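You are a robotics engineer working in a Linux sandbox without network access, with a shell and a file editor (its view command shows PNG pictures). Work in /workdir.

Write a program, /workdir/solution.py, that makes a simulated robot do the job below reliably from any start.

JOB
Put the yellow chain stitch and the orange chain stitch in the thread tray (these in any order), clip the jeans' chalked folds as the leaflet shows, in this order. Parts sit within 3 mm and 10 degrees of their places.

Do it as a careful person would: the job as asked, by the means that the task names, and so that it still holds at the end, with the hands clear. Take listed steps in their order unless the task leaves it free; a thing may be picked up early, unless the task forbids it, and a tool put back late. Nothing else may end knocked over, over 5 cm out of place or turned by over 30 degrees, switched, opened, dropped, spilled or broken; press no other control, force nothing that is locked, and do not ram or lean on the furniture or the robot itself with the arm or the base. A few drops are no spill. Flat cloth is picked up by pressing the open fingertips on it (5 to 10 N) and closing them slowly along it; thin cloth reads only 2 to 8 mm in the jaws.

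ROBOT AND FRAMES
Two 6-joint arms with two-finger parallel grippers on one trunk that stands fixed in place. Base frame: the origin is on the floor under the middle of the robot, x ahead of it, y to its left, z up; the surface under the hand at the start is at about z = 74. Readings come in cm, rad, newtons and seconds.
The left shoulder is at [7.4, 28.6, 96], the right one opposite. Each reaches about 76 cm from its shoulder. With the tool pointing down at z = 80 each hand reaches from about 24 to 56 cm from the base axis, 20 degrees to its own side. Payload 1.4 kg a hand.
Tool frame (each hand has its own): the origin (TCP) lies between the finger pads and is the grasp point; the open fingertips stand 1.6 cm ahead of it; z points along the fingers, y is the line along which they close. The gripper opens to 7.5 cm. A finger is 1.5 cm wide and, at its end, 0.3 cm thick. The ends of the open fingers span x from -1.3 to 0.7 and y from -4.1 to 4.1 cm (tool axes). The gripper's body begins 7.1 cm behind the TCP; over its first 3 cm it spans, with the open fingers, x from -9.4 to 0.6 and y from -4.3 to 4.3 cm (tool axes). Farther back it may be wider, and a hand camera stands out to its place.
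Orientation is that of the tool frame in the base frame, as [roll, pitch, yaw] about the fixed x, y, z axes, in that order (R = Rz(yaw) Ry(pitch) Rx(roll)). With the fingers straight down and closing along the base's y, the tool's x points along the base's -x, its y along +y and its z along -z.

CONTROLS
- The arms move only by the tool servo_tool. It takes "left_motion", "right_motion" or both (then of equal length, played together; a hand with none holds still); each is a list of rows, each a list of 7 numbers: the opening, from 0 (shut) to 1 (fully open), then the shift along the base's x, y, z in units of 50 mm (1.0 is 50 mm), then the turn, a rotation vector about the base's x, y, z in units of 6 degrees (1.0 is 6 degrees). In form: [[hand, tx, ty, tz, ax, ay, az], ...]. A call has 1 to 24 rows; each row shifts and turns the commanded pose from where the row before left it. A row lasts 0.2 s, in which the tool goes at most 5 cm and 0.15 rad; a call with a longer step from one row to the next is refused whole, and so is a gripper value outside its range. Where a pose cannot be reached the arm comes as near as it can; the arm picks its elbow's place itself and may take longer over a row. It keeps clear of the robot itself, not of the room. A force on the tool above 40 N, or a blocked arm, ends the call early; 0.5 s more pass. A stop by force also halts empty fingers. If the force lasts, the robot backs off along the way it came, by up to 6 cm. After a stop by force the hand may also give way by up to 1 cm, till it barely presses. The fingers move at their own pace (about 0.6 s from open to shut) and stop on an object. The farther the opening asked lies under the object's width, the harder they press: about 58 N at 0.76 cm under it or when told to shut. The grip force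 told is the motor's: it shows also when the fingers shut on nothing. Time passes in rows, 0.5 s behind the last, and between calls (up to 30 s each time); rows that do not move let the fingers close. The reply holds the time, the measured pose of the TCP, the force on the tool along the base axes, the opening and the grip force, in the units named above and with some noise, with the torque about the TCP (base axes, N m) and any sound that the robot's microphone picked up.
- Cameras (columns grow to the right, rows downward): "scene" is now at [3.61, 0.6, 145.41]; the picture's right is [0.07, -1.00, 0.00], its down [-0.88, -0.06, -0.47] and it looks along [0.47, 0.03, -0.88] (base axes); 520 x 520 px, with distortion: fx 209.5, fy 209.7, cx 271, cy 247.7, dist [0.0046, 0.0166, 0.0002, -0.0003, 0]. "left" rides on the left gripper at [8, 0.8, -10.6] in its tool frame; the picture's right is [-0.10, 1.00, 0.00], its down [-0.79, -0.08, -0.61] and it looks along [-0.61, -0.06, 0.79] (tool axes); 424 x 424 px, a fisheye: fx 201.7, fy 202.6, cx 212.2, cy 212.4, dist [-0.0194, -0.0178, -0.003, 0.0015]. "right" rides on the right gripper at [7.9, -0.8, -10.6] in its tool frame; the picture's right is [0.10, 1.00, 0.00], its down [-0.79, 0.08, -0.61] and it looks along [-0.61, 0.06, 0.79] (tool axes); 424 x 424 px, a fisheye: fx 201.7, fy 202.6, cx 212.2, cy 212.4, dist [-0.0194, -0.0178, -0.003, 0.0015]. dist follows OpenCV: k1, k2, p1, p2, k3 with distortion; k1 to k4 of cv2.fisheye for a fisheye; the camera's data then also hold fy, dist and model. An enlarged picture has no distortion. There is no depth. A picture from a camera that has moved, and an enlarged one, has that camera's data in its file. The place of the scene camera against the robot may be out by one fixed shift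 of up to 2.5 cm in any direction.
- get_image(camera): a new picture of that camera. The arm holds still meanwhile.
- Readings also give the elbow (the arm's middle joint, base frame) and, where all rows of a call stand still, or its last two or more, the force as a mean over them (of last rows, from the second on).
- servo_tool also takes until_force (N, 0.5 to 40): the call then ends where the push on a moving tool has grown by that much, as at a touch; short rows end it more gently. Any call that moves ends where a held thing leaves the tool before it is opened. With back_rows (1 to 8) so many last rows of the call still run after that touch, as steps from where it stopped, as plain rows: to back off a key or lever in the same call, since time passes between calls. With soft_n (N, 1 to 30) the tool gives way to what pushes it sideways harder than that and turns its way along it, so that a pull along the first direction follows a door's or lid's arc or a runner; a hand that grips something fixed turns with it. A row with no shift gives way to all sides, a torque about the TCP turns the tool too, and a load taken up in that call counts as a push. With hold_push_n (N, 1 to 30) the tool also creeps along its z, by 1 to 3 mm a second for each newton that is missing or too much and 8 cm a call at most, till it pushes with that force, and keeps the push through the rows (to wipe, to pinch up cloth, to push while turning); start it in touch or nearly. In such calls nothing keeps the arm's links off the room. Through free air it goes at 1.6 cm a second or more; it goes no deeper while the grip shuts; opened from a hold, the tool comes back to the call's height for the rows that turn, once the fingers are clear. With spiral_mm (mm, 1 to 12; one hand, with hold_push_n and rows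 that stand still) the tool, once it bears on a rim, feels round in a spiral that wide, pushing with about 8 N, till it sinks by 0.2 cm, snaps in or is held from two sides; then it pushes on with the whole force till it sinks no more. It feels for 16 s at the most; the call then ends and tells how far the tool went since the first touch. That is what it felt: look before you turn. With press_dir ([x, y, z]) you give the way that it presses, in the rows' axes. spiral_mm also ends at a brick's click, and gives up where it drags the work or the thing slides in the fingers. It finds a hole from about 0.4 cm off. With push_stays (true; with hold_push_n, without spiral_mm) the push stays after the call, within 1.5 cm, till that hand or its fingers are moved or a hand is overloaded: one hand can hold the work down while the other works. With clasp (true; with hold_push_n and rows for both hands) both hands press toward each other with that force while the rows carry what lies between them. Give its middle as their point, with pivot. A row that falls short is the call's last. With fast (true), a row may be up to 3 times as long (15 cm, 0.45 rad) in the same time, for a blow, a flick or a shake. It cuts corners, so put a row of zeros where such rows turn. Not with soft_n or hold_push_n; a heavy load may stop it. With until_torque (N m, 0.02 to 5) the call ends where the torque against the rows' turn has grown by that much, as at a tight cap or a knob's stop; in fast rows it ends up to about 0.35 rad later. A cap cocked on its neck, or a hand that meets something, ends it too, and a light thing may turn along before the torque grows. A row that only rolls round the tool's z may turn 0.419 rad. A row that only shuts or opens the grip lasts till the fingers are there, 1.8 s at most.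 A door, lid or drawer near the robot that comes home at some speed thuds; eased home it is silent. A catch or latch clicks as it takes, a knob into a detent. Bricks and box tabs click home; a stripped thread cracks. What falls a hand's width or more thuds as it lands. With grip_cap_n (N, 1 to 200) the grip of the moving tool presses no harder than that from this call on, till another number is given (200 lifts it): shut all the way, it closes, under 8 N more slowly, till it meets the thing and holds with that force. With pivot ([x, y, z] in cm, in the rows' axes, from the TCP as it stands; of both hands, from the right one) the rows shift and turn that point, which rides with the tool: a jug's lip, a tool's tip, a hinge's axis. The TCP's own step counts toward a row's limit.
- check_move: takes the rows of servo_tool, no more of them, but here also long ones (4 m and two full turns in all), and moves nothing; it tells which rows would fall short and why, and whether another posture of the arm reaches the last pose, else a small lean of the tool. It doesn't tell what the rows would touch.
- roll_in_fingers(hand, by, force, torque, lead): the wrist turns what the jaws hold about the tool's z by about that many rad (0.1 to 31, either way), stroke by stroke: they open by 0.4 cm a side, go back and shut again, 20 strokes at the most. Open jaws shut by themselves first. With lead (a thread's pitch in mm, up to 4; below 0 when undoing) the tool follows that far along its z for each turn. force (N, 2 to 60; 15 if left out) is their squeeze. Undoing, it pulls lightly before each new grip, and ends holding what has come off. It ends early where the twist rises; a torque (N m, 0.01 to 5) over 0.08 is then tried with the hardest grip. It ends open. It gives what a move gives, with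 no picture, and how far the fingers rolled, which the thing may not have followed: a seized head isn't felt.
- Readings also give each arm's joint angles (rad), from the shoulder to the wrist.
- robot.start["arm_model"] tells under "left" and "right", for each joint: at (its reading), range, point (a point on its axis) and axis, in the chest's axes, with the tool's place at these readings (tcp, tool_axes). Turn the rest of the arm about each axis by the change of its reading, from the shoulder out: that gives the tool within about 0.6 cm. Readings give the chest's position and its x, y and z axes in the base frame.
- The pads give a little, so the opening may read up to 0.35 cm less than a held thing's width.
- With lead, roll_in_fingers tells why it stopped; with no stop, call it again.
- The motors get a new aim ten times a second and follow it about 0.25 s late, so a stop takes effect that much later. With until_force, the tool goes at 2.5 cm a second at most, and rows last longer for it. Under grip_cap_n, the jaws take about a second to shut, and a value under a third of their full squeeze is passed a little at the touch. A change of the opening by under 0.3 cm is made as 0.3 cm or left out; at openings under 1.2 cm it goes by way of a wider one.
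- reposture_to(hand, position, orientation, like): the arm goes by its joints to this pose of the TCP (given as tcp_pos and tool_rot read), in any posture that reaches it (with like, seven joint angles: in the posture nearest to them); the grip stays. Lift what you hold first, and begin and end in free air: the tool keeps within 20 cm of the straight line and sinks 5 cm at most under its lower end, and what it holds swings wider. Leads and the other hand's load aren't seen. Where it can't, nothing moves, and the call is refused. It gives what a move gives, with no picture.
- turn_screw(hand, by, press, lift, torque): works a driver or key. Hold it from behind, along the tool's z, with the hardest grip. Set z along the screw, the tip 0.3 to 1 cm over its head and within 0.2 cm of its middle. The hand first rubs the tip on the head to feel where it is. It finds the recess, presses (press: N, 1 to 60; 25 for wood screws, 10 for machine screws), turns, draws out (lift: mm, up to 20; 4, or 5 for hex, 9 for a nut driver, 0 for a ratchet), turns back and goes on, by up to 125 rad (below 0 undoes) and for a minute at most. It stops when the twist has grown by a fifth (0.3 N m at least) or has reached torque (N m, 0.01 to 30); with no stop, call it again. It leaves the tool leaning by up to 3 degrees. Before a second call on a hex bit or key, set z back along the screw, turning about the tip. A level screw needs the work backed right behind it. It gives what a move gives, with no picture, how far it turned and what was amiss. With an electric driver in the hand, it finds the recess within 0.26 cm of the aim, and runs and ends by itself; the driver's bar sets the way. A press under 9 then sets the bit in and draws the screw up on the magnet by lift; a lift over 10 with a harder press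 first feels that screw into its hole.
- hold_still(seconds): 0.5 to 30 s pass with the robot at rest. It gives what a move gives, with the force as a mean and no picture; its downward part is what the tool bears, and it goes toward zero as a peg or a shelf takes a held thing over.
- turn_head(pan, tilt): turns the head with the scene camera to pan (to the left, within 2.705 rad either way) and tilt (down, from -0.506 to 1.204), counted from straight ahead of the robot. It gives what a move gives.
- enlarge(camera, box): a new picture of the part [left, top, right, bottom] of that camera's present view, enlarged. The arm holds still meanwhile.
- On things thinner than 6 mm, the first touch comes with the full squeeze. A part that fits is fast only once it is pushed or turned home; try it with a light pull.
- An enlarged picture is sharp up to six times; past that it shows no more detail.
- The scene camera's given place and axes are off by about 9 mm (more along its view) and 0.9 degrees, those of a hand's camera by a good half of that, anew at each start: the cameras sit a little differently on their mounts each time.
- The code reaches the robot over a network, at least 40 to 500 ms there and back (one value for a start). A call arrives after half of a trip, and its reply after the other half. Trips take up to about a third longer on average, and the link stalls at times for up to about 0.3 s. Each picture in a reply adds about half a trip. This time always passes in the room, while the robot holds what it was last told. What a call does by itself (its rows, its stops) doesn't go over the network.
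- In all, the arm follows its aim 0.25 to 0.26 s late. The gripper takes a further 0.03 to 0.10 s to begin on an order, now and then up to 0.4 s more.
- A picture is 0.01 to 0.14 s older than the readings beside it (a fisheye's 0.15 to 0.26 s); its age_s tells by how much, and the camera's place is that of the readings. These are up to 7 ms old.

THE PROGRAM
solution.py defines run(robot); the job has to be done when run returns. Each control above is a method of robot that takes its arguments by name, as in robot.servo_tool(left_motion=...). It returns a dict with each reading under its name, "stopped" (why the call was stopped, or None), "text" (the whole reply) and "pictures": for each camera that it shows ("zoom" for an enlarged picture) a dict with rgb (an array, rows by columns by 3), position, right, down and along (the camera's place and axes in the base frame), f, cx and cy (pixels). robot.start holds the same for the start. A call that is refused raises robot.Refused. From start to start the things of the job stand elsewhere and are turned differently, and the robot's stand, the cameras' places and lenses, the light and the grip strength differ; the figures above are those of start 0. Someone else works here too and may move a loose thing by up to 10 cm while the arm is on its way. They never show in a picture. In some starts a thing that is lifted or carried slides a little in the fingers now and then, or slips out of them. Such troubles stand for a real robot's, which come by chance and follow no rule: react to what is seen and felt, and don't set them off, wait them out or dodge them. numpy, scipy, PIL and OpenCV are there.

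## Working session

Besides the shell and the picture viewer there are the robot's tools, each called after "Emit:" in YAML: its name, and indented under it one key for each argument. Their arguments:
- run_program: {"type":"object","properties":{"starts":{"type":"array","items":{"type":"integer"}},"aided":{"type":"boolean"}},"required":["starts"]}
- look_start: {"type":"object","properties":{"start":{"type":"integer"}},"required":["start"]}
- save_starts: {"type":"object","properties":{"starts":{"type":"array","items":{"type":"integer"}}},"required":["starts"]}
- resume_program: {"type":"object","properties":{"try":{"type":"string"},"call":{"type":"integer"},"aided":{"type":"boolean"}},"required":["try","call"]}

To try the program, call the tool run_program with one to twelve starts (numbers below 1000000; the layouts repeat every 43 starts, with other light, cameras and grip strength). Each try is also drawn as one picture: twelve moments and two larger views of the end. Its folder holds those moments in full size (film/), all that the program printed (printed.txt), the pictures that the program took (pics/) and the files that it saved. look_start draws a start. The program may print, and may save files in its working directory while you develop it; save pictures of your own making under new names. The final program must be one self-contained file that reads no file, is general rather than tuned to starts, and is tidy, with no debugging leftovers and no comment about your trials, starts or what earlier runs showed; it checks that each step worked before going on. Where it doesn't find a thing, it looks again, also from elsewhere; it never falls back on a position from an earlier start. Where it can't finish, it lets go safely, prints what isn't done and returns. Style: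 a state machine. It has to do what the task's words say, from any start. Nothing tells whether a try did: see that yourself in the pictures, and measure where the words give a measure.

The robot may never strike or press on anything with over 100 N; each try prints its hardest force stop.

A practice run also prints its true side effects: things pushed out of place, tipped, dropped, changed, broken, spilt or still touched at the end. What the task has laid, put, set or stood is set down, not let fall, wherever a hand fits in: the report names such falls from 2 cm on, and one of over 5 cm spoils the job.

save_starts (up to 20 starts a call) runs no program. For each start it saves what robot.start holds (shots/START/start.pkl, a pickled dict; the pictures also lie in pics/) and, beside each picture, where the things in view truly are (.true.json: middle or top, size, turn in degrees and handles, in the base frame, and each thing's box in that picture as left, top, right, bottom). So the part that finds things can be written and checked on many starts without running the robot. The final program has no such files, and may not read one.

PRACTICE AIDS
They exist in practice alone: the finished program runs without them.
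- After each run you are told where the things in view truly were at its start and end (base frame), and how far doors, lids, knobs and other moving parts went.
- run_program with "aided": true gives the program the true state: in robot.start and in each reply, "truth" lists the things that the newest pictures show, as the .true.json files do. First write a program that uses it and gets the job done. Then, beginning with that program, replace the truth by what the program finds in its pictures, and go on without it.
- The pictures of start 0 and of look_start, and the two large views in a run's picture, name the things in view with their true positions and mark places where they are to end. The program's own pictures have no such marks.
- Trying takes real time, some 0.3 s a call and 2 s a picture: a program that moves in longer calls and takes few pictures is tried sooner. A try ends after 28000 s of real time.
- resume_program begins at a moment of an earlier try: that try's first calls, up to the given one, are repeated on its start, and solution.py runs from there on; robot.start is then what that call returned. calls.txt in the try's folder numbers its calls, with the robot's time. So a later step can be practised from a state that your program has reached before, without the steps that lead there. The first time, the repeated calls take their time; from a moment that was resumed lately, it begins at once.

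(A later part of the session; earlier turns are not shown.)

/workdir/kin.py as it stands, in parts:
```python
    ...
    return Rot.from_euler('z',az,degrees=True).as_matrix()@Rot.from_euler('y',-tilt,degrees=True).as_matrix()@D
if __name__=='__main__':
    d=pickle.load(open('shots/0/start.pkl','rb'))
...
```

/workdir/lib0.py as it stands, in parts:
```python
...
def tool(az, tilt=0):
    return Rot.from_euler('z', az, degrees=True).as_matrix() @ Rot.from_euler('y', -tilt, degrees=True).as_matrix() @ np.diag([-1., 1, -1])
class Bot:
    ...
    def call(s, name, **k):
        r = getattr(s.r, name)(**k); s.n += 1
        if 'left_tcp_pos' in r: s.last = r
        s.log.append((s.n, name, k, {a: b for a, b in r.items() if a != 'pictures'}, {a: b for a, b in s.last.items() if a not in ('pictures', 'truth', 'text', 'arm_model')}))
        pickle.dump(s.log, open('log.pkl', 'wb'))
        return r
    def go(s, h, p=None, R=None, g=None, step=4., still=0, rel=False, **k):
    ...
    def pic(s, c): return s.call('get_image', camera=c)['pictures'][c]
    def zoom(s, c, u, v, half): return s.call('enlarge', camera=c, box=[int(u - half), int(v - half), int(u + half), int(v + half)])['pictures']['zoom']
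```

View /workdir/m1.png

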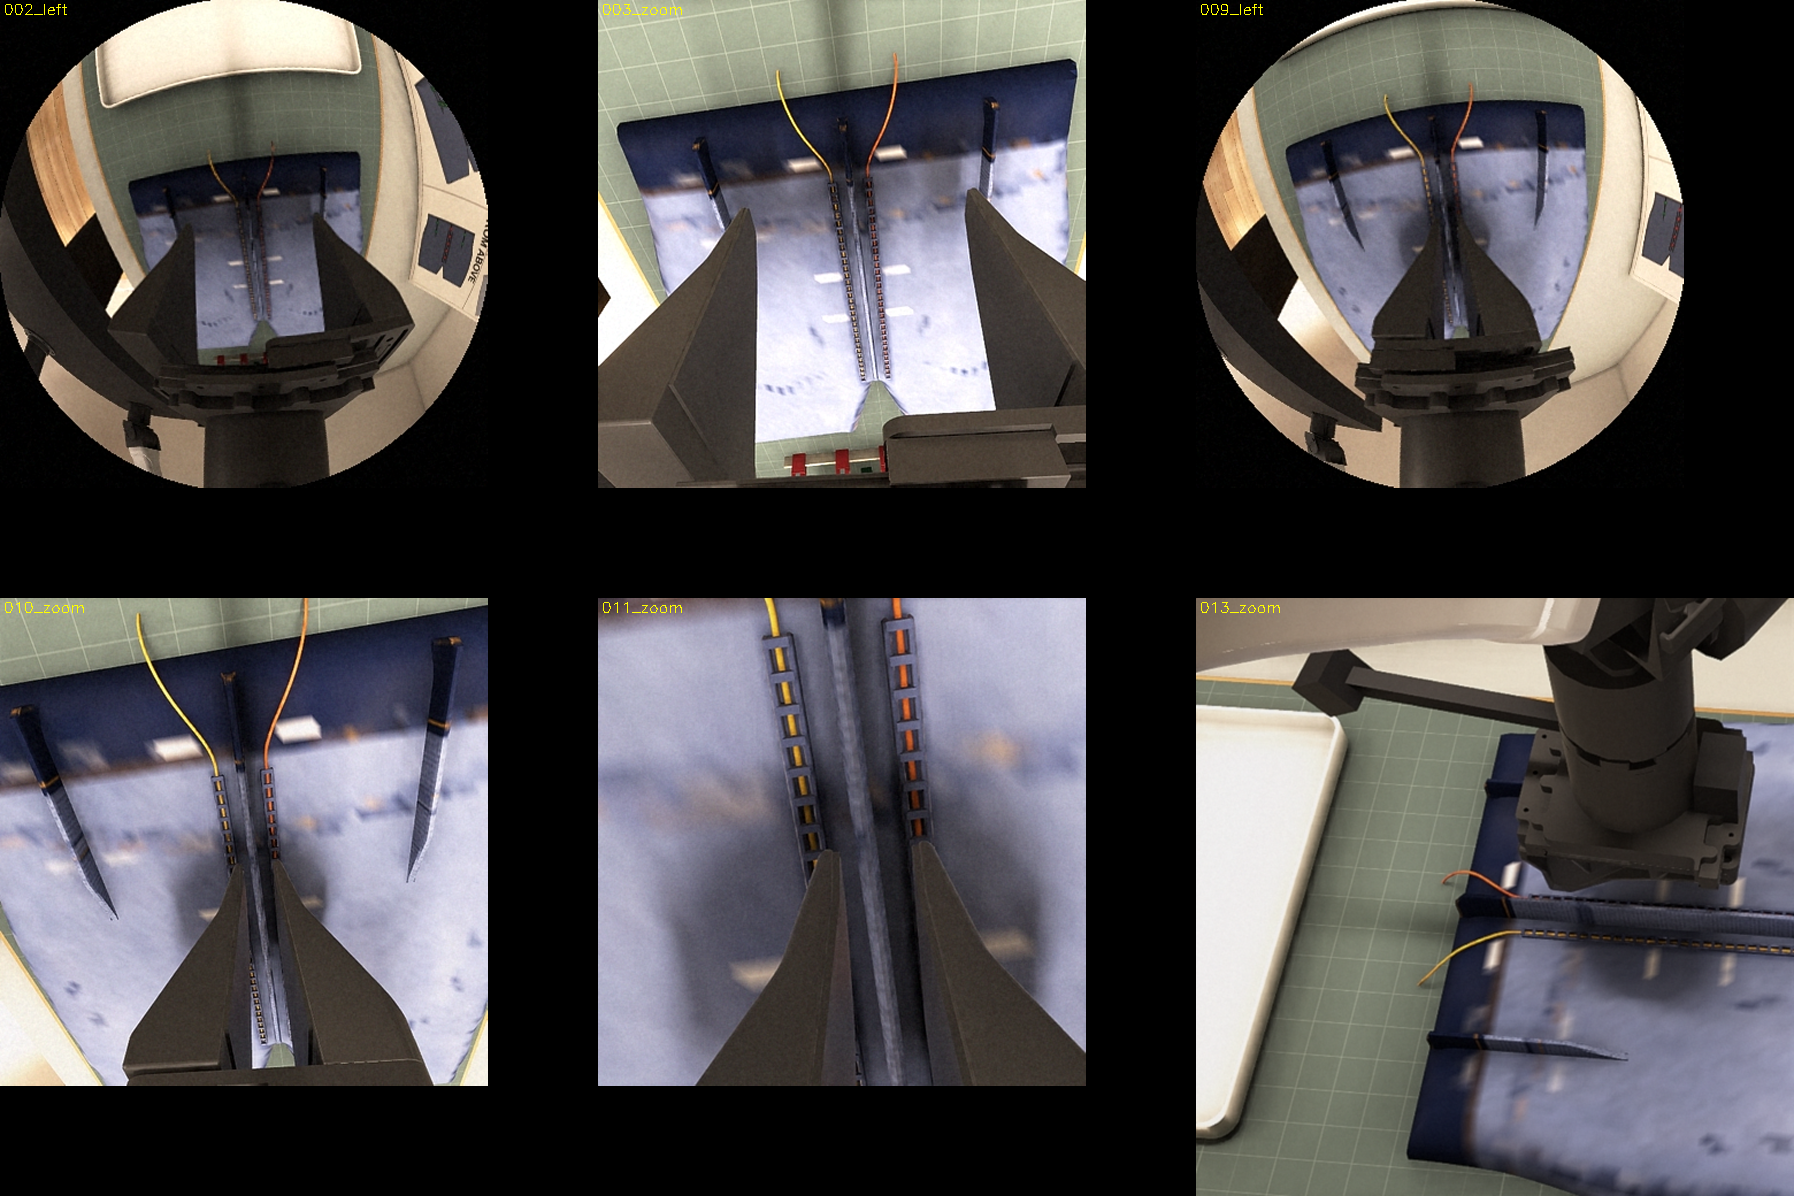

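View /workdir/m2.png

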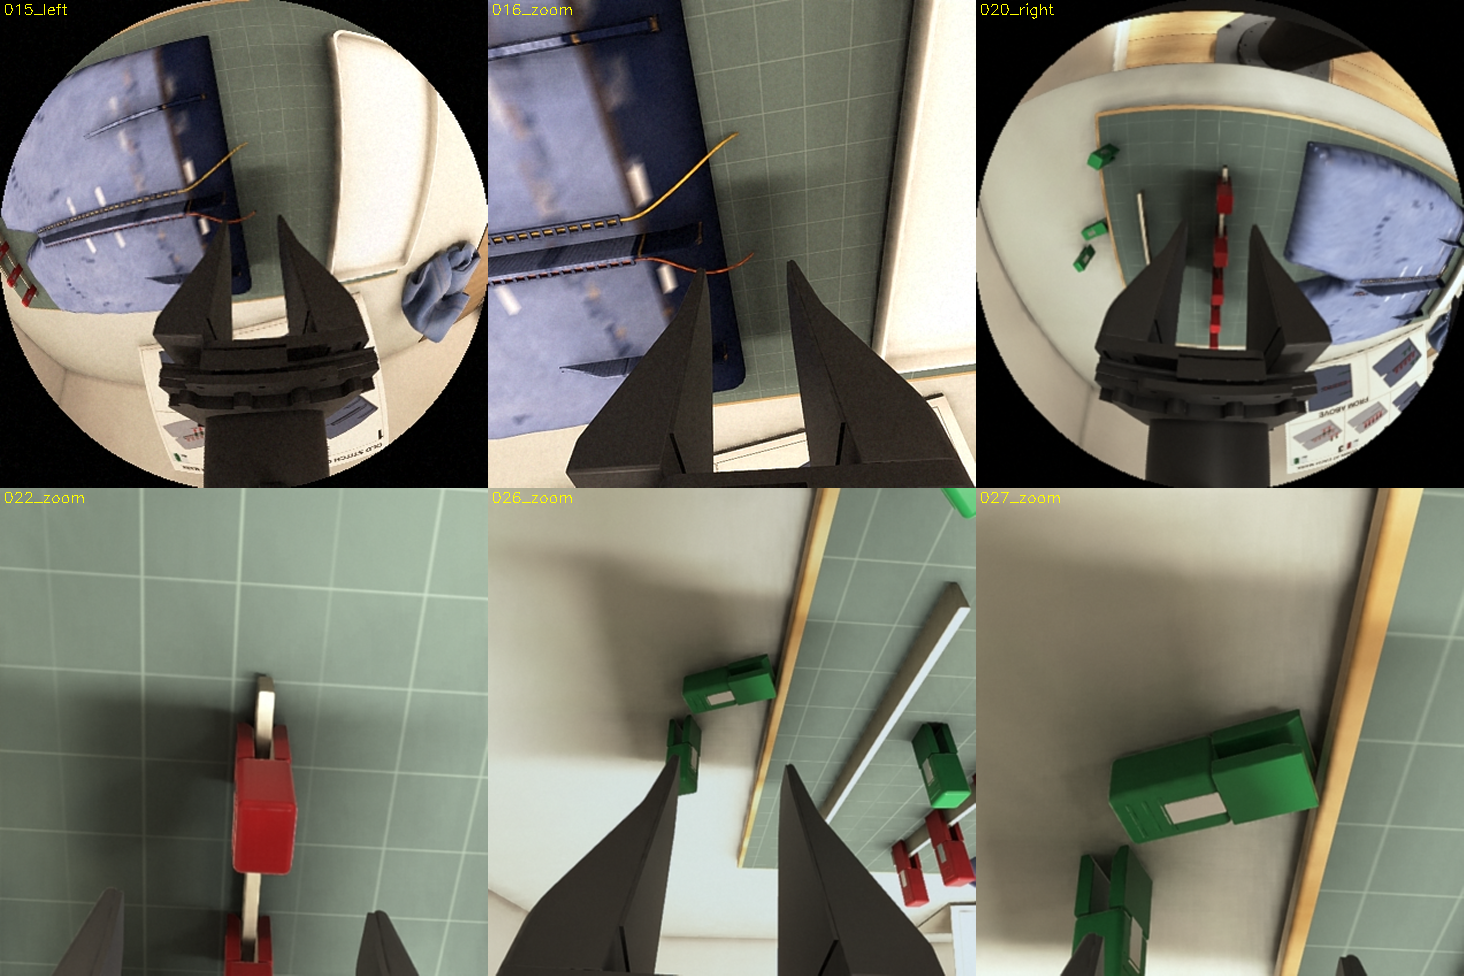

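```bash
cd /workdir; cat > body.py <<'EOF'
def run(robot):
    b = Bot(robot)
    T = {t['name']: t for t in robot.start['truth']}
    bx, by = T['unpicking board']['centre'][:2]
    def view(h, dx, dy, z, az, tilt=0, g=.15):
        b.go(h, [bx + dx, by + dy, z], tool(az, tilt), g=g, still=1)
        b.pic(h); b.zoom(h, 212, 165, 115)
    b.go('right', [30, -35, 95], tool(0))
    for a in [(0, 22, 92, -90), (0, 14, 86, -90), (0, 12, 83, -90), (0, 4, 83, -90), (0, -4, 83, -90), (0, -4, 86, -90, 25), (7.5, 8, 83, -90), (-7.5, 8, 83, -90), (-7.5, 12, 83, -90, 20),
              (0, 12, 83, 0), (7.5, 10, 83, 0, 25), (0, 4, 83, 0, 25), (0, 10, 84, -45, 20), (5, 20, 82, -45, 10), (5, 20, 82, 30, 10), (0, 12, 83, 70), (5, 30, 84, 0, 0), (-5, 5, 95, -30)]:
        view('left', *a)
    b.go('left', [30, 35, 95], tool(0))
    for a in [(5, -25, 92, 0), (-5, -25, 84, 0), (5, -25, 84, 0, 20), (12, -25, 84, 0, 30), (0, -30, 84, 60), (0, -30, 84, -60), (0, -25, 84, -100), (0, -20, 90, 90), (0, -4, 83, 90), (0, 0, 83, 90, 20), (0, 8, 83, 90, 30),
              (-7.5, 8, 83, 90, 25), (0, -4, 83, 0, 20), (0, -10, 90, 45, 10)]:
        view('right', *a)
    b.go('right', [30, -35, 95], tool(0))
    b.pic('scene')
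    for box in ([140, 190, 260, 310], [250, 190, 380, 320], [200, 205, 290, 295], [130, 130, 390, 390]):
        b.call('enlarge', camera='scene', box=box)
EOF
cat lib0.py body.py > solution.py
```

```text
(no output)
```

Emit:
run_program:
  starts: [0,3]
  aided: true

```text
start 0: the program ran to its end; ended at 97 s after 104 calls; force stops 0; side effects: none; picture: runs/004_start0/film.png
truly, at the start (base frame, cm): yellow chain stitch middle [39.1, 11.1, 77.5]; tray top [40.5, 36.0, 75.3], turned 0.0 degrees; orange chain stitch middle [41.9, 11.1, 77.5]; red fold clip middle [30.5, -19.0, 77.2], turned 0.0 degrees; red fold clip middle [35.5, -19.0, 77.2], turned 0.0 degrees; red fold clip middle [40.5, -19.0, 77.2], turned 0.0 degrees; red fold clip middle [45.5, -19.0, 77.2], turned 0.0 degrees; red fold clip middle [50.5, -19.0, 77.2], turned 0.0 degrees; green dart clip middle [36.1, -32.9, 74.6], turned 22.0 degrees; green dart clip middle [27.4, -29.3, 76.7], turned 57.0 degrees; green dart clip middle [37.9, -23.7, 76.7], turned -175.0 degrees; green dart clip middle [39.3, -34.8, 75.8], turned -157.0 degrees; jeans on the padded form middle [40.5, 4.5, 77.2], turned -90.0 degrees; unpicking board middle [40.5, 6.0, 75.0], turned -90.0 degrees; thread tray middle [40.5, 36.0, 76.0], turned 0.0 degrees
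truly, at the end (base frame, cm): yellow chain stitch middle [39.1, 11.1, 77.5]; tray top [40.5, 36.0, 75.3], turned 0.0 degrees; orange chain stitch middle [41.9, 11.1, 77.5]; red fold clip middle [30.5, -19.0, 77.2], turned 0.0 degrees; red fold clip middle [35.5, -19.0, 77.2], turned 0.0 degrees; red fold clip middle [40.5, -19.0, 77.2], turned 0.0 degrees; red fold clip middle [45.5, -19.0, 77.2], turned 0.0 degrees; red fold clip middle [50.5, -19.0, 77.2], turned 0.0 degrees; green dart clip middle [36.1, -32.9, 74.6], turned 22.0 degrees; green dart clip middle [27.4, -29.3, 76.7], turned 57.0 degrees; green dart clip middle [37.9, -23.7, 76.7], turned -175.0 degrees; green dart clip middle [39.3, -34.8, 75.8], turned -157.0 degrees; thread tray middle [40.5, 36.0, 76.0], turned 0.0 degrees; jeans on the padded form middle [40.5, 4.5, 77.2], turned -90.0 degrees; unpicking board middle [40.5, 6.0, 75.0], turned -90.0 degrees
  84.1 ] err [-0.13  0.11  0.1 ] [0.19 0.18 0.16] F [-2.0, -0.9, 0.1] w 1.14 0.0 None []
66 t66.2 right at [ 52.36 -18.92  84.11] err [-0.14  0.08  0.11] [ 0.28 -0.14  0.14] F [-1.8, -0.6, 0.7] w 1.14 0.0 None []
69 t69.8 right at [ 40.46 -24.01  83.93] err [-0.04 -0.01 -0.07] [ 0.14  0.02 -0.44] F [4.9, 1.4, -0.9] w 1.14 0.2 None []
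72 t74.9 right at [ 40.43 -23.99  83.83] err [-0.07  0.01 -0.17] [0.09 0.42 0.38] F [1.7, 0.1, -0.8] w 1.14 0.0 None []
75 t77.8 right at [ 40.5  -19.03  83.89] err [ 0.   -0.03 -0.11] [-0.02  0.21  0.1 ] F [3.4, 0.8, 0.1] w 1.14 0.0 None []
78 t79.8 right at [ 40.54 -19.02  84.06] err [ 0.04 -5.02 -5.94] [  0.33   0.2  163.68] F [1.7, 0.0, -0.8] w 1.14 0.0 None ['right hand out of reach, approached as far as the arm can: row 2 (row 2: joint 6 at its end (1 is at the shoulder); short by 0.4 cm and 0.14 rad)']
81 t81.6 right at [ 40.57 -18.85  84.11] err [  0.07 -20.85   1.11] [  0.42  -0.31 164.08] F [-1.4, -0.2, 0.6] w 1.14 0.0 None ['right hand out of reach, approached as far as the arm can: row 1 (row 1: joint 6 at its end (1 is at the shoulder); short by 3.2 cm and 0.0 rad)']
84 t84.0 right at [ 40.67 -14.76  84.21] err [  0.17 -20.76   1.21] [ -0.33 -56.42 153.87] F [4.2, 0.9, -1.2] w 1.14 0.0 None []
87 t85.9 right at [ 40.6  -13.05  84.09] err [  0.1  -27.05   1.09] [ -1.47 -72.74 147.39] F [-1.9, -1.3, 0.5] w 1.14 0.1 None ['right hand out of reach, approached as far as the arm can: row 1 (row 1: joint 6 at its end (1 is at the shoulder); short by 2.2 cm and 0.035 rad)']
90 t87.8 right at [ 38.7  -13.24  83.96] err [  5.7  -27.24   0.96] [  0.31 -65.32 151.09] F [1.9, 0.0, -1.5] w 1.14 0.0 None ['right hand out of reach, approached as far as the arm can: row 1 (row 1: joint 6 at its end (1 is at the shoulder); short by 2.0 cm and 0.035 rad)']
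93 t89.6 right at [ 38.72 -13.29  84.01] err [ -1.78 -15.29   1.01] [  32.92   34.69 -101.26] F [-3.9, -0.6, 0.4] w 1.14 0.0 None ['right hand out of reach, approached as far as the arm can: row 1 (row 1: joint 6 at its end (1 is at the shoulder); short by 1.0 cm and 0.122 rad)']
96 t92.7 right at [ 39.4  -19.22  90.77] err [ -1.1  -15.22   0.77] [ -11.37   33.82 -105.43] F [-1.2, 0.0, -0.6] w 1.14 0.0 None []
99 t94.9 right at [ 36.22 -28.67  92.05] err [ 6.22  6.33 -2.95] [ -3.3   26.43 -74.69] F [2.6, -0.5, -0.5] w 1.14 0.1 None ['right hand out of reach, approached as far as the arm can: row 3 (row 3: joint 4 at its end (1 is at the shoulder); short by 1.3 cm and 0.035 rad)']

start 3: the program ran to its end; ended at 116 s after 104 calls; force stops 0; side effects: none; picture: runs/004_start3/film.png
truly, at the start (base frame, cm): tray top [45.5, 31.0, 75.3], turned 0.0 degrees; red fold clip middle [35.5, -24.0, 77.2], turned 0.0 degrees; red fold clip middle [40.5, -24.0, 77.2], turned 0.0 degrees; red fold clip middle [45.5, -24.0, 77.2], turned 0.0 degrees; red fold clip middle [50.5, -24.0, 77.2], turned 0.0 degrees; red fold clip middle [55.5, -24.0, 77.2], turned 0.0 degrees; green dart clip middle [30.5, -30.5, 76.7], turned -110.0 degrees; green dart clip middle [55.6, -28.2, 76.7], turned 43.0 degrees; green dart clip middle [30.3, -35.8, 76.7], turned -18.0 degrees; green dart clip middle [33.9, -28.4, 76.7], turned -52.0 degrees; jeans on the padded form middle [45.5, -0.5, 77.2], turned -90.0 degrees; unpicking board middle [45.5, 1.0, 75.0], turned -90.0 degrees; thread tray middle [45.5, 31.0, 76.0], turned 0.0 degrees
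truly, at the end (base frame, cm): yellow chain stitch middle [44.1, 6.1, 77.5]; tray top [45.5, 31.0, 75.3], turned 0.0 degrees; orange chain stitch middle [46.9, 6.1, 77.5]; red fold clip middle [35.5, -24.0, 77.2], turned 0.0 degrees; red fold clip middle [40.5, -24.0, 77.2], turned 0.0 degrees; red fold clip middle [45.5, -24.0, 77.2], turned 0.0 degrees; red fold clip middle [50.5, -24.0, 77.2], turned 0.0 degrees; red fold clip middle [55.5, -24.0, 77.2], turned 0.0 degrees; green dart clip middle [30.5, -30.5, 76.7], turned -110.0 degrees; green dart clip middle [55.6, -28.2, 76.7], turned 43.0 degrees; green dart clip middle [30.3, -35.8, 76.7], turned -18.0 degrees; green dart clip middle [33.9, -28.4, 76.7], turned -52.0 degrees; thread tray middle [45.5, 31.0, 76.0], turned 0.0 degrees; jeans on the padded form middle [45.5, -0.5, 77.2], turned -90.0 degrees; unpicking board middle [45.5, 1.0, 75.0], turned -90.0 degrees
8 -0.08 -0.05] F [-2.3, -0.7, 1.0] w 1.14 0.0 None []
69 t82.2 right at [ 44.78 -29.39  83.83] err [-0.72 -0.39 -0.17] [ 0.31  0.19 -0.32] F [0.3, -0.4, 0.0] w 1.14 0.1 None []
72 t87.5 right at [ 44.72 -29.31  83.75] err [-0.78 -0.31 -0.25] [0.1  0.17 0.09] F [1.3, -0.2, 0.4] w 1.14 0.1 None []
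75 t91.0 right at [ 44.83 -24.49  83.86] err [-0.67 -0.49 -0.14] [-0.11  0.35  0.27] F [1.4, -0.6, 0.1] w 1.14 0.2 None []
78 t93.7 right at [ 44.85 -24.28  84.33] err [-0.65 -5.28 -5.67] [  0.52   0.29 155.09] F [5.1, 0.4, -1.5] w 1.14 0.0 None ['right hand out of reach, approached as far as the arm can: row 3 (row 3: joint 6 at its end (1 is at the shoulder); short by 0.5 cm and 0.14 rad)']
81 t96.0 right at [ 44.82 -24.06  84.21] err [ -0.68 -21.06   1.21] [  0.43  -0.09 155.49] F [1.3, -0.6, -1.3] w 1.14 0.0 None ['right hand out of reach, approached as far as the arm can: row 1 (row 1: joint 6 at its end (1 is at the shoulder); short by 3.2 cm and 0.0 rad)']
84 t99.0 right at [ 44.79 -19.9   84.4 ] err [ -0.71 -20.9    1.4 ] [  0.28 -53.03 146.03] F [-3.4, -0.5, -0.6] w 1.14 0.0 None []
87 t101.3 right at [ 44.94 -17.7   84.57] err [ -0.56 -26.7    1.57] [ -2.28 -69.82 139.68] F [0.6, -0.7, 0.9] w 1.14 0.0 None ['right hand out of reach, approached as far as the arm can: row 1 (row 1: joint 6 at its end (1 is at the shoulder); short by 1.6 cm and 0.035 rad)']
90 t103.7 right at [ 42.09 -17.8   84.25] err [  4.09 -26.8    1.25] [ -0.19 -62.19 143.26] F [4.8, -0.6, -2.0] w 1.14 0.0 None ['right hand out of reach, approached as far as the arm can: row 1 (row 1: joint 6 at its end (1 is at the shoulder); short by 1.0 cm and 0.017 rad)']
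93 t106.0 right at [ 42.08 -17.89  84.24] err [ -3.42 -14.89   1.24] [  33.56   35.06 -109.77] F [0.5, -0.7, -0.1] w 1.14 0.0 None ['right hand out of reach, approached as far as the arm can: row 1 (row 1: joint 6 at its end (1 is at the shoulder); short by 1.0 cm and 0.122 rad)']
96 t109.3 right at [ 41.91 -23.13  90.47] err [ -3.59 -14.13   0.47] [ -10.95   35.72 -119.86] F [-3.3, 0.2, -0.4] w 1.14 0.1 None ['right hand out of reach, approached as far as the arm can: row 6 (row 6: joint 4 at its end (1 is at the shoulder); short by 1.3 cm and 0.105 rad)']
99 t112.5 right at [ 33.3  -37.77  92.82] err [ 3.3  -2.77 -2.18] [  -3.55   29.11 -101.31] F [-1.1, 0.9, -0.8] w 1.14 0.1 None ['right hand out of reach, approached as far as the arm can: row 5 (row 5: joint 4 at its end (1 is at the shoulder); short by 2.0 cm and 0.052 rad)']
```

```bash
ls /workdir/runs
```

```text
002_start0
003_start0
004_start0
004_start3
```

```bash
cd /workdir; cat > off.py <<'EOF'
import numpy as np, cv2, json, pickle, glob, os
from scipy.spatial.transform import Rotation as Rot
np.set_printoptions(precision=2, suppress=True, linewidth=200)
def loadpic(path):
    d=json.load(open(path[:-4]+'.json'))
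    for k in ('position','right','down','along','dist'):
        if k in d: d[k]=np.array(d[k],float)
    d['rgb']=cv2.imread(path)[:,:,::-1].copy()
    return d
def loadrun(run):
    """list of (n, name, args, reply, last readings, picture or None)"""
    log=pickle.load(open(f'{run}/log.pkl','rb'))
    files=sorted(f for f in glob.glob(f'{run}/pics/*.png') if not os.path.basename(f).startswith('000'))
    out=[];k=0
    for e in log:
        pic=None
        if e[1] in('get_image','enlarge'):
            pic=files[k];k+=1
        out.append((*e,pic))
    return out
def campose(p):
    R=np.array([p['right'],p['down'],p['along']]).T
    u,_,vt=np.linalg.svd(R)
    return u@vt,np.array(p['position'])
def proj(p,X,R=None,t=None):
    if R is None: R,t=campose(p)
    c=(X-t)@R
    fx=p['f'];fy=p.get('fy',fx)
    if p.get('model')=='fisheye':
        r=np.hypot(c[...,0],c[...,1])+1e-9; th=np.arctan2(r,c[...,2]); k=p['dist']; t2=th*th
        s=th*(1+t2*(k[0]+t2*(k[1]+t2*(k[2]+t2*k[3]))))/r
        s=np.where(th<1.3,s,1e3)
        x,y=c[...,0]*s,c[...,1]*s
    else:
        z=np.maximum(c[...,2],1e-3);x,y=c[...,0]/z,c[...,1]/z
        if p.get('model')=='radial':
            k=p['dist'];r2=x*x+y*y;g=1+r2*(k[0]+r2*(k[1]+r2*k[4]))
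            x,y=x*g+2*k[2]*x*y+k[3]*(r2+2*x*x),y*g+k[2]*(r2+2*y*y)+2*k[3]*x*y
    return np.stack([fx*x+p['cx'],fy*y+p['cy']],-1)
def ortho(p,x0,x1,y0,y1,z,res,R=None,t=None):
    xs=np.arange(x1,x0,-res);ys=np.arange(y1,y0,-res)
    X=np.stack([*np.meshgrid(xs,ys,indexing='ij'),np.full((len(xs),len(ys)),z)],-1)
    uv=proj(p,X,R,t).astype(np.float32)
    return cv2.remap(p['rgb'],uv[...,0],uv[...,1],cv2.INTER_CUBIC),xs,ys
EOF
python3 - <<'EOF'
from off import *
L=loadrun('runs/004_start0')
print([(e[0],e[-1][-12:]) for e in L if e[-1]][-6:])
fs=[e[-1] for e in L if e[-1]]
ims=[]
for f in (fs[-4],fs[-3]):
    p=loadpic(f);print({k:v for k,v in p.items() if k!='rgb'})
    o,xs,ys=ortho(p,20.5,60.5,-34,46,74.9,.05)
    ims.append(o)
    g=o[...,1].astype(float)
    for ax,c,sl in((0,ys,np.s_[80:140,:]),(0,ys,np.s_[300:700,:]),(1,xs,np.s_[:,345:440]),(1,xs,np.s_[:,1150:1250])):
        pr=np.median(g[sl],axis=ax);pr=cv2.GaussianBlur(pr[None],(0,0),1.5)[0]-cv2.GaussianBlur(pr[None],(0,0),6)[0]
        from scipy.signal import find_peaks
        k,_=find_peaks(pr,height=1.,distance=10);print(ax,c[k])
m=np.where((np.arange(ims[0].shape[1])<760)[None,:,None],ims[0],ims[1])
cv2.imwrite('m1.png',m[:,:,::-1])
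EOF
```

```text
[(98, '114_zoom.png'), (100, '16_scene.png'), (101, '117_zoom.png'), (102, '118_zoom.png'), (103, '119_zoom.png'), (104, '120_zoom.png')]
{'position': array([  3.61,   0.6 , 145.41]), 'right': array([ 0.07, -1.  ,  0.  ]), 'down': array([-0.88, -0.06, -0.47]), 'along': array([ 0.47,  0.03, -0.88]), 'f': 909.2, 'cx': 566.6, 'cy': 250.0, 'age_s': 0.048}
0 [45.85 43.7  42.25 37.4  35.75 34.75 33.45 32.   29.9  27.85 25.85 23.8  23.2  19.55 18.5  17.65 16.85  8.95]
0 [43.4  33.6  32.05 30.1  28.   26.05 23.95 23.45 20.95 19.7  19.1  18.6  17.6  16.4  15.7   7.25]
1 [58.85 58.3  56.8  54.8  52.8  50.8  48.75 46.75 44.75 42.7  40.75 38.7  36.7  34.65 32.65 30.6  28.65 26.6  24.6  23.35 22.65 21.45]
1 []
{'position': array([  3.61,   0.6 , 145.41]), 'right': array([ 0.07, -1.  ,  0.  ]), 'down': array([-0.88, -0.06, -0.47]), 'along': array([ 0.47,  0.03, -0.88]), 'f': 839.4, 'cx': 83.9, 'cy': 230.8, 'age_s': 0.037}
0 [ 12.9    6.     1.75  -3.5   -9.5  -10.05 -10.55 -11.9  -13.   -15.05 -17.1  -19.1  -21.2  -23.2  -25.25 -27.3  -29.4  -30.5  -31.85]
0 [ 10.25  -9.25  -9.95 -12.8  -14.85 -16.95 -18.55 -20.35 -21.   -25.1  -26.45 -29.25 -30.35 -31.25 -33.15]
1 []
1 [58.6  57.7  56.55 54.5  52.45 50.5  48.45 46.45 44.4  42.4  40.4  38.4  36.35 34.35 32.3  30.25 28.3  26.25 24.25 23.05 22.25 21.4 ]
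```

View /workdir/m1.png

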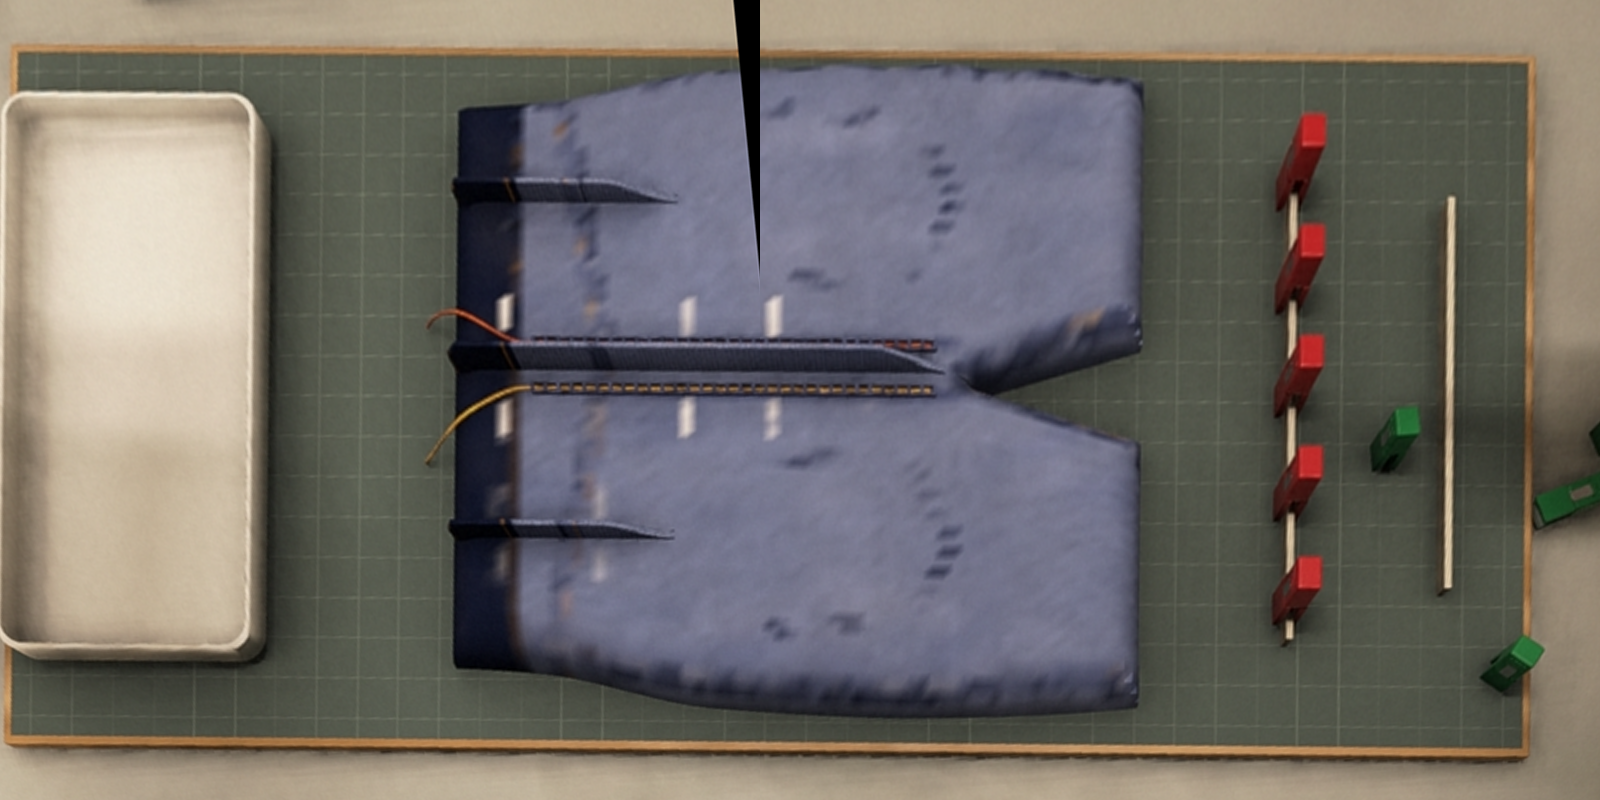

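```bash
cd /workdir; cat > fit0.py <<'EOF'
from off import *
from scipy.ndimage import map_coordinates, gaussian_filter1d
ZB=74.9
def seg(a,b,step):
    a,b=np.array(a,float),np.array(b,float);n=max(2,int(np.linalg.norm(b-a)/step))
    X=a+(b-a)*((np.arange(n)+.5)/n)[:,None];return X,np.tile((b-a)/np.linalg.norm(b-a),(n,1))
def cat(l): return np.vstack([a for a,b in l]),np.vstack([b for a,b in l])
HX,HY=16.7,36.7
RIM=cat([seg([HX,-HY,ZB],[HX,HY,ZB],.5),seg([HX,HY,ZB],[-HX,HY,ZB],.5),seg([-HX,HY,ZB],[-HX,-HY,ZB],.5),seg([-HX,-HY,ZB],[HX,-HY,ZB],.5)])
G=cat([seg([x,-36,ZB],[x,36,ZB],.5) for x in range(-16,17,2)]+[seg([-16,y,ZB],[16,y,ZB],.5) for y in range(-36,37,2)])
def profiles(p,img,X,D,R,t,half,along=2):
    uv=proj(p,X,R,t);d=proj(p,X+.05*D,R,t)-uv;d/=np.linalg.norm(d,axis=1)[:,None]+1e-9
    n=np.stack([-d[:,1],d[:,0]],1)
    h,w=img.shape[:2];ok=(uv>3).all(1)&(uv<w-4).all(1)&(((X-t)@R)[:,2]>1)
    if p.get('model')=='fisheye': ok&=np.hypot(uv[:,0]-212,uv[:,1]-212)<206
    s=np.arange(-half,half+.01,.5)
    P=0
    for a in np.arange(-along,along+1):
        q=(uv[ok,None]+a*d[ok,None]+s[None,:,None]*n[ok,None]).astype(np.float32)
        if not len(q): return ok,uv[ok],n[ok],s,np.zeros((0,len(s))+img.shape[2:])
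        P=P+cv2.remap(img,q[...,0],q[...,1],cv2.INTER_LINEAR,borderMode=cv2.BORDER_REPLICATE)
    return ok,uv[ok],n[ok],s,P/(2*along+1)
def peak(s,r):
    k=np.clip(r.argmax(1),1,r.shape[1]-2);i=np.arange(len(r));a,b,c=r[i,k-1],r[i,k],r[i,k+1]
    return s[k]+.5*np.clip(.5*(a-c)/(a-2*b+c-1e-9),-1,1),b
def rim_obs(p,R,t,half):
    L=np.log(p['rgb'].astype(np.float32)+12)
    ok,uv,n,s,P=profiles(p,L,*RIM,R,t,half,1)
    c=P[...,0]-.5*P[...,1]-.5*P[...,2]+.3*P.mean(-1)
    X=RIM[0][ok]; out=X.copy();out[:,:2]*=1.001
    sg=np.sign(((proj(p,out,R,t)-uv)*n).sum(1))
    r=gaussian_filter1d(c,1.6,axis=1,order=1)*2*sg[:,None]
    o,b=peak(s,r);i=np.arange(len(o));k=np.clip(np.round((o-sg*3+half)*2).astype(int),0,len(s)-1)
    ins=P[i,k];g=(b>.05)&(ins[:,1]-.5*ins[:,0]-.5*ins[:,2]>.03)
    return X[g],uv[g]+o[g,None]*n[g],n[g],np.ones(g.sum())
def grid_obs(p,R,t,half):
    L=np.log(p['rgb'].astype(np.float32)+12)
    ok,uv,n,s,P=profiles(p,L,*G,R,t,half+5,2)
    gr=(P[...,1]-.5*P[...,0]-.5*P[...,2]);Y=P.mean(-1)
    r=gaussian_filter1d(Y,1.5,axis=1)-gaussian_filter1d(Y,5,axis=1)
    o,b=peak(s[10:-10],r[:,10:-10]);g=(b>.008)&(b<.2)&(gr.min(1)>.025)&(gr.max(1)<.3)&(np.ptp(Y,axis=1)<.5)
    return G[0][ok][g],uv[g]+o[g,None]*n[g],n[g],np.clip(b[g]/.03,0,1)
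def solve(obs,R,t,R0,t0,sig,sp=1.,sr=.06):
    for it in range(8):
        H=np.diag([1/sp**2]*3+[1/sr**2]*3);g=-H@np.r_[t-t0,Rot.from_matrix(R@R0.T).as_rotvec()];es=[]
        for p,(X,uv,n,w) in obs:
            if not len(X):continue
            f=lambda R,t:((proj(p,X,R,t)-uv)*n).sum(1)
            e=f(R,t);J=np.stack([(f(R,t+1e-3*v)-e)/1e-3 for v in np.eye(3)]+[(f(Rot.from_rotvec(1e-4*v).as_matrix()@R,t)-e)/1e-4 for v in np.eye(3)],1)
            W=w/(1+(e/sig)**2)**2/sig**2;H=H+J.T@(J*W[:,None]);g=g-J.T@(W*e);es.append(e)
        d=np.linalg.solve(H,g);t=t+d[:3];R=Rot.from_rotvec(d[3:]).as_matrix()@R
    es=np.concatenate(es) if es else np.zeros(1)
    return R,t,es,np.sqrt(np.diag(np.linalg.inv(H)))
def fit(ps,R0,t0):
    R,t=R0,t0
    for half,sig in((25,12),(16,6),(8,3),(4,1.5)):
        R,t,e,sd=solve([(ps[0],rim_obs(ps[0],R,t,half))],R,t,R0,t0,sig)
    for half,sig in((6,3),(4,1.5),(2.5,.7),(2,.5)):
        obs=[(p,f(p,R,t,half)) for p in ps for f in(rim_obs,grid_obs)]
        R,t,e,sd=solve(obs,R,t,R0,t0,sig)
    return R,t,e,sd,obs
if __name__=='__main__':
  for run,B in(('runs/004_start0',[40.5,6,0]),('runs/004_start3',[45.5,1,0])):
    L=[e for e in loadrun(run) if e[-1]];out=[]
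    for a,b in zip(L[:64:2],L[1:64:2]):
        ps=[loadpic(a[-1]),loadpic(b[-1])];R0,t0=campose(ps[0]);t0=t0-B
        R,t,e,sd,obs=fit(ps,R0,t0);h=a[2]['camera']
        out.append((h,a[-1],b[-1],R,t,R0,t0,a[4],(abs(e)<.5).sum(),sd))
        print(h[0],a[-1][-13:-4],t0,'dt',t-t0,'dr',np.degrees(Rot.from_matrix(R@R0.T).as_rotvec()),len(e),(abs(e)<.5).sum(),'sd mm %.2f'%(sd[:3].max()*10))
    pickle.dump(out,open(run.replace('/','_')+'.pkl','wb'))
EOF
python3 fit0.py
```

```text
l /003_left [  0.77  29.89 102.6 ] dt [-0.49 -0.42  0.85] dr [ 2.32 -1.66 -1.9 ] 1475 988 sd mm 0.30
l /007_left [ 0.78 21.87 96.59] dt [-0.35 -1.73  0.84] dr [ 2.76 -1.72 -1.78] 1125 709 sd mm 0.20
l /010_left [ 0.83 19.8  93.72] dt [-0.4  -2.68  0.69] dr [ 2.85 -1.98 -1.81] 1376 938 sd mm 0.17
l /014_left [ 0.78 11.75 93.74] dt [-0.57 -0.78  0.56] dr [ 2.46 -2.58 -1.94] 552 378 sd mm 0.21
l /017_left [ 0.84  3.8  93.7 ] dt [-0.56 -0.5   0.33] dr [ 1.83 -2.58 -1.76] 399 294 sd mm 0.33
l /021_left [ 0.82  7.51 92.09] dt [-0.52 -0.44  0.72] dr [ 2.63 -2.75 -1.1 ] 407 314 sd mm 0.72
l /024_left [ 8.24 15.84 93.81] dt [-0.26 -0.8   0.68] dr [ 2.57 -1.84 -1.93] 988 701 sd mm 0.23
l /028_left [-6.57 15.66 93.53] dt [-0.69 -2.49  0.43] dr [ 2.03 -3.11 -1.96] 870 454 sd mm 0.27
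l /031_left [-6.68 22.94 90.29] dt [-0.6  -0.31  0.68] dr [ 2.72 -2.45 -1.22] 975 677 sd mm 0.12
l /035_left [-8.   12.64 93.67] dt [-0.08 -0.58  0.01] dr [ 2.35 -1.13 -2.05] 1120 838 sd mm 0.16
l /038_left [-4.2  10.73 89.17] dt [ 0.12 -0.57  0.1 ] dr [ 2.67 -1.06 -0.89] 610 431 sd mm 0.32
l /042_left [-11.71   4.63  89.15] dt [ 0.   -0.68  0.01] dr [ 2.68 -1.38 -0.92] 514 406 sd mm 0.61
l /045_left [-7.41 18.25 91.19] dt [-0.35 -0.6   0.28] dr [ 2.77 -2.05 -1.07] 995 734 sd mm 0.13
l /049_left [-1.48 27.18 91.06] dt [-0.12 -0.46  0.54] dr [ 2.81 -1.07 -1.46] 1040 779 sd mm 0.14
l /052_left [-3.8  15.6  90.97] dt [ 0.19 -0.41 -0.06] dr [ 2.59 -0.19 -1.61] 857 646 sd mm 0.24
l /056_left [-3.46  4.71 93.44] dt [ 0.18 -0.14 -0.26] dr [ 2.06 -0.5  -1.68] 876 661 sd mm 0.25
l /059_left [-2.92 30.59 94.7 ] dt [ 0.17 -0.56  0.4 ] dr [ 3.12 -0.06 -1.84] 853 726 sd mm 0.36
l /063_left [-11.55   9.68 105.72] dt [-0.33 -0.78 -0.01] dr [ 2.48 -2.12 -2.02] 2096 1385 sd mm 0.22
r 068_right [ -2.88 -25.82 102.77] dt [ 0.84 -0.46  0.21] dr [ 0.3   3.33 -1.93] 1892 1274 sd mm 0.31
r 071_right [-12.95 -25.73  94.66] dt [ 0.49 -0.68 -0.05] dr [ 0.69  2.98 -1.73] 1413 765 sd mm 0.23
r 075_right [ -6.27 -25.7   91.55] dt [ 0.51 -0.52 -0.35] dr [ 0.6   2.99 -1.01] 1305 865 sd mm 0.14
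r 078_right [ -0.38 -25.75  89.47] dt [ 0.67 -0.65 -0.5 ] dr [ 1.03  3.04 -0.66] 897 624 sd mm 0.19
r 082_right [ -3.42 -37.27  94.67] dt [ 0.12 -0.54 -0.4 ] dr [-0.04  2.84 -1.88] 1698 1133 sd mm 0.13
r 086_right [ -4.73 -23.53  94.65] dt [ 0.93 -0.87 -0.05] dr [ 2.02  3.33 -1.65] 2002 1243 sd mm 0.20
r 089_right [  0.59 -17.03  94.6 ] dt [ 1.13 -1.35 -0.41] dr [ 1.75  3.86 -1.89] 1802 1216 sd mm 0.15
r 092_right [  1.55 -17.13  94.8 ] dt [ 1.12 -1.43 -0.5 ] dr [ 1.8   3.87 -1.89] 1794 1226 sd mm 0.15
r 096_right [  1.52 -16.98  94.94] dt [ 1.14 -1.45 -0.51] dr [ 1.82  3.88 -1.9 ] 1790 1239 sd mm 0.15
r 099_right [  1.52 -17.04  97.01] dt [ 1.29 -1.14 -0.52] dr [ 1.91  4.26 -1.21] 1442 1023 sd mm 0.21
r 103_right [  1.45 -15.87  97.06] dt [ 1.41 -1.23 -0.54] dr [ 1.63  4.26 -1.34] 1253 942 sd mm 0.24
r 106_right [ -0.38 -15.9   96.85] dt [ 1.33 -1.22 -0.59] dr [ 1.6   4.2  -1.39] 1223 928 sd mm 0.24
r 109_right [ -0.29 -15.93  96.94] dt [ 1.28 -1.2  -0.59] dr [ 1.66  4.21 -1.33] 1202 907 sd mm 0.24
r 113_right [ -1.38 -20.33 103.27] dt [ 1.11 -0.54  0.03] dr [ 0.39  2.96 -2.14] 1794 1296 sd mm 0.28
l /004_left [  0.5   29.87 102.64] dt [-2.02  1.04  0.96] dr [-0.15 -1.92  5.47] 1473 807 sd mm 0.34
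l /007_left [ 0.52 22.   96.59] dt [-1.84 -0.2   1.04] dr [ 0.52 -1.47  5.5 ] 1177 628 sd mm 0.24
l /011_left [ 0.6  20.1  93.49] dt [-0.64  0.07  0.77] dr [0.31 0.47 5.39] 804 287 sd mm 0.29
l /014_left [ 0.61 12.   93.56] dt [-2.08 -2.23  0.7 ] dr [ 0.17 -1.94  5.21] 486 269 sd mm 0.24
l /018_left [ 0.42  6.55 92.36] dt [0.09 0.77 1.48] dr [-1.92 -1.25  5.51] 214 114 sd mm 0.61
l /021_left [ 0.24 10.52 91.61] dt [-1.65  0.36  0.33] dr [-0.05  1.59  5.3 ] 249 131 sd mm 0.84
l /025_left [ 7.93 18.56 93.6 ] dt [-1.74 -1.13  0.81] dr [-0.8  -1.49  4.46] 941 353 sd mm 0.34
l /028_left [-7.14 18.72 93.04] dt [-1.94 -0.7   0.7 ] dr [-4.38 -1.04  7.85] 915 238 sd mm 0.32
l /032_left [-6.91 25.7  89.97] dt [-0.86 -0.21  1.2 ] dr [0.38 1.69 4.79] 712 289 sd mm 0.23
l /035_left [-8.34 15.28 93.51] dt [-0.56 -0.56 -0.73] dr [-1.03 -3.15  4.88] 738 299 sd mm 0.27
l /039_left [-4.54 13.37 88.86] dt [ 0.34 -1.15  0.46] dr [-2.27 -0.08  5.57] 527 278 sd mm 0.31
l /043_left [-12.     7.4   88.91] dt [0.96 0.16 1.08] dr [-4.83  1.51  0.68] 418 159 sd mm 0.74
l /046_left [-7.75 20.93 90.86] dt [-0.46 -0.99  1.22] dr [-1.43  2.3   4.84] 764 295 sd mm 0.21
l /050_left [-1.71 30.03 90.95] dt [-1.64  0.01  0.73] dr [-0.78 -0.69  5.32] 941 646 sd mm 0.15
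l /053_left [-4.04 18.4  90.99] dt [ 0.09 -1.05  0.71] dr [-1.29 -2.    5.08] 892 606 sd mm 0.24
l /057_left [-3.55  7.44 93.24] dt [ 1.03 -0.39  0.88] dr [-0.57 -1.95  5.58] 1122 665 sd mm 0.22
l /061_left [-3.17 33.27 94.55] dt [-0.62 -0.75  0.79] dr [ 0.01 -1.42  5.4 ] 824 578 sd mm 0.34
l /064_left [-11.69  12.47 105.68] dt [-1.84 -0.89  0.37] dr [-0.42 -1.86  5.27] 1926 1162 sd mm 0.26
r 069_right [ -3.69 -26.22 102.96] dt [-0.02 -1.19  0.34] dr [ 0.42 -0.89  3.61] 1652 1135 sd mm 0.33
r 073_right [-13.49 -26.2   94.67] dt [-0.39 -1.42  0.  ] dr [ 1.02 -1.41  3.87] 1382 817 sd mm 0.22
r 076_right [ -6.91 -26.04  91.44] dt [-0.28 -1.15  0.09] dr [-0.79 -1.26  3.84] 1204 791 sd mm 0.15
r 080_right [ -1.07 -25.98  89.58] dt [-0.17 -1.2   0.1 ] dr [-1.22 -1.3   3.71] 827 577 sd mm 0.18
r 083_right [ -3.98 -37.67  94.58] dt [ 0.71 -0.44  0.33] dr [-0.31 -0.66  3.76] 1416 950 sd mm 0.15
r 087_right [ -5.36 -23.81  94.55] dt [-1.39 -0.87  0.07] dr [ 0.46 -1.92  3.92] 1654 1040 sd mm 0.20
r 091_right [ -0.02 -17.43  94.67] dt [-1.43 -0.41  0.48] dr [ 0.84 -1.48  3.81] 1513 886 sd mm 0.18
r 095_right [  2.1  -17.67  95.07] dt [-1.34 -0.12  0.57] dr [ 0.77 -1.48  3.72] 1511 1044 sd mm 0.18
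r 098_right [  1.98 -17.48  95.02] dt [-1.34 -0.14  0.56] dr [ 0.75 -1.53  3.69] 1506 1046 sd mm 0.18
r 102_right [  1.95 -17.44  97.12] dt [-1.53 -0.07  0.62] dr [ 0.65 -2.95  3.62] 1163 807 sd mm 0.25
r 105_right [  1.91 -15.86  97.48] dt [-1.38  0.14  0.4 ] dr [-0.33 -2.96  3.26] 1109 697 sd mm 0.23
r 108_right [ -0.84 -15.73  97.09] dt [-1.54  0.13  0.4 ] dr [-0.19 -3.13  3.29] 1017 741 sd mm 0.24
r 112_right [ -0.8  -15.81  97.1 ] dt [-1.57  0.17  0.39] dr [-0.1  -3.1   3.37] 1028 725 sd mm 0.24
r 115_right [ -2.15 -18.86 102.76] dt [-1.5  -0.52  0.38] dr [ 1.3  -3.06  3.42] 1423 1020 sd mm 0.29
```

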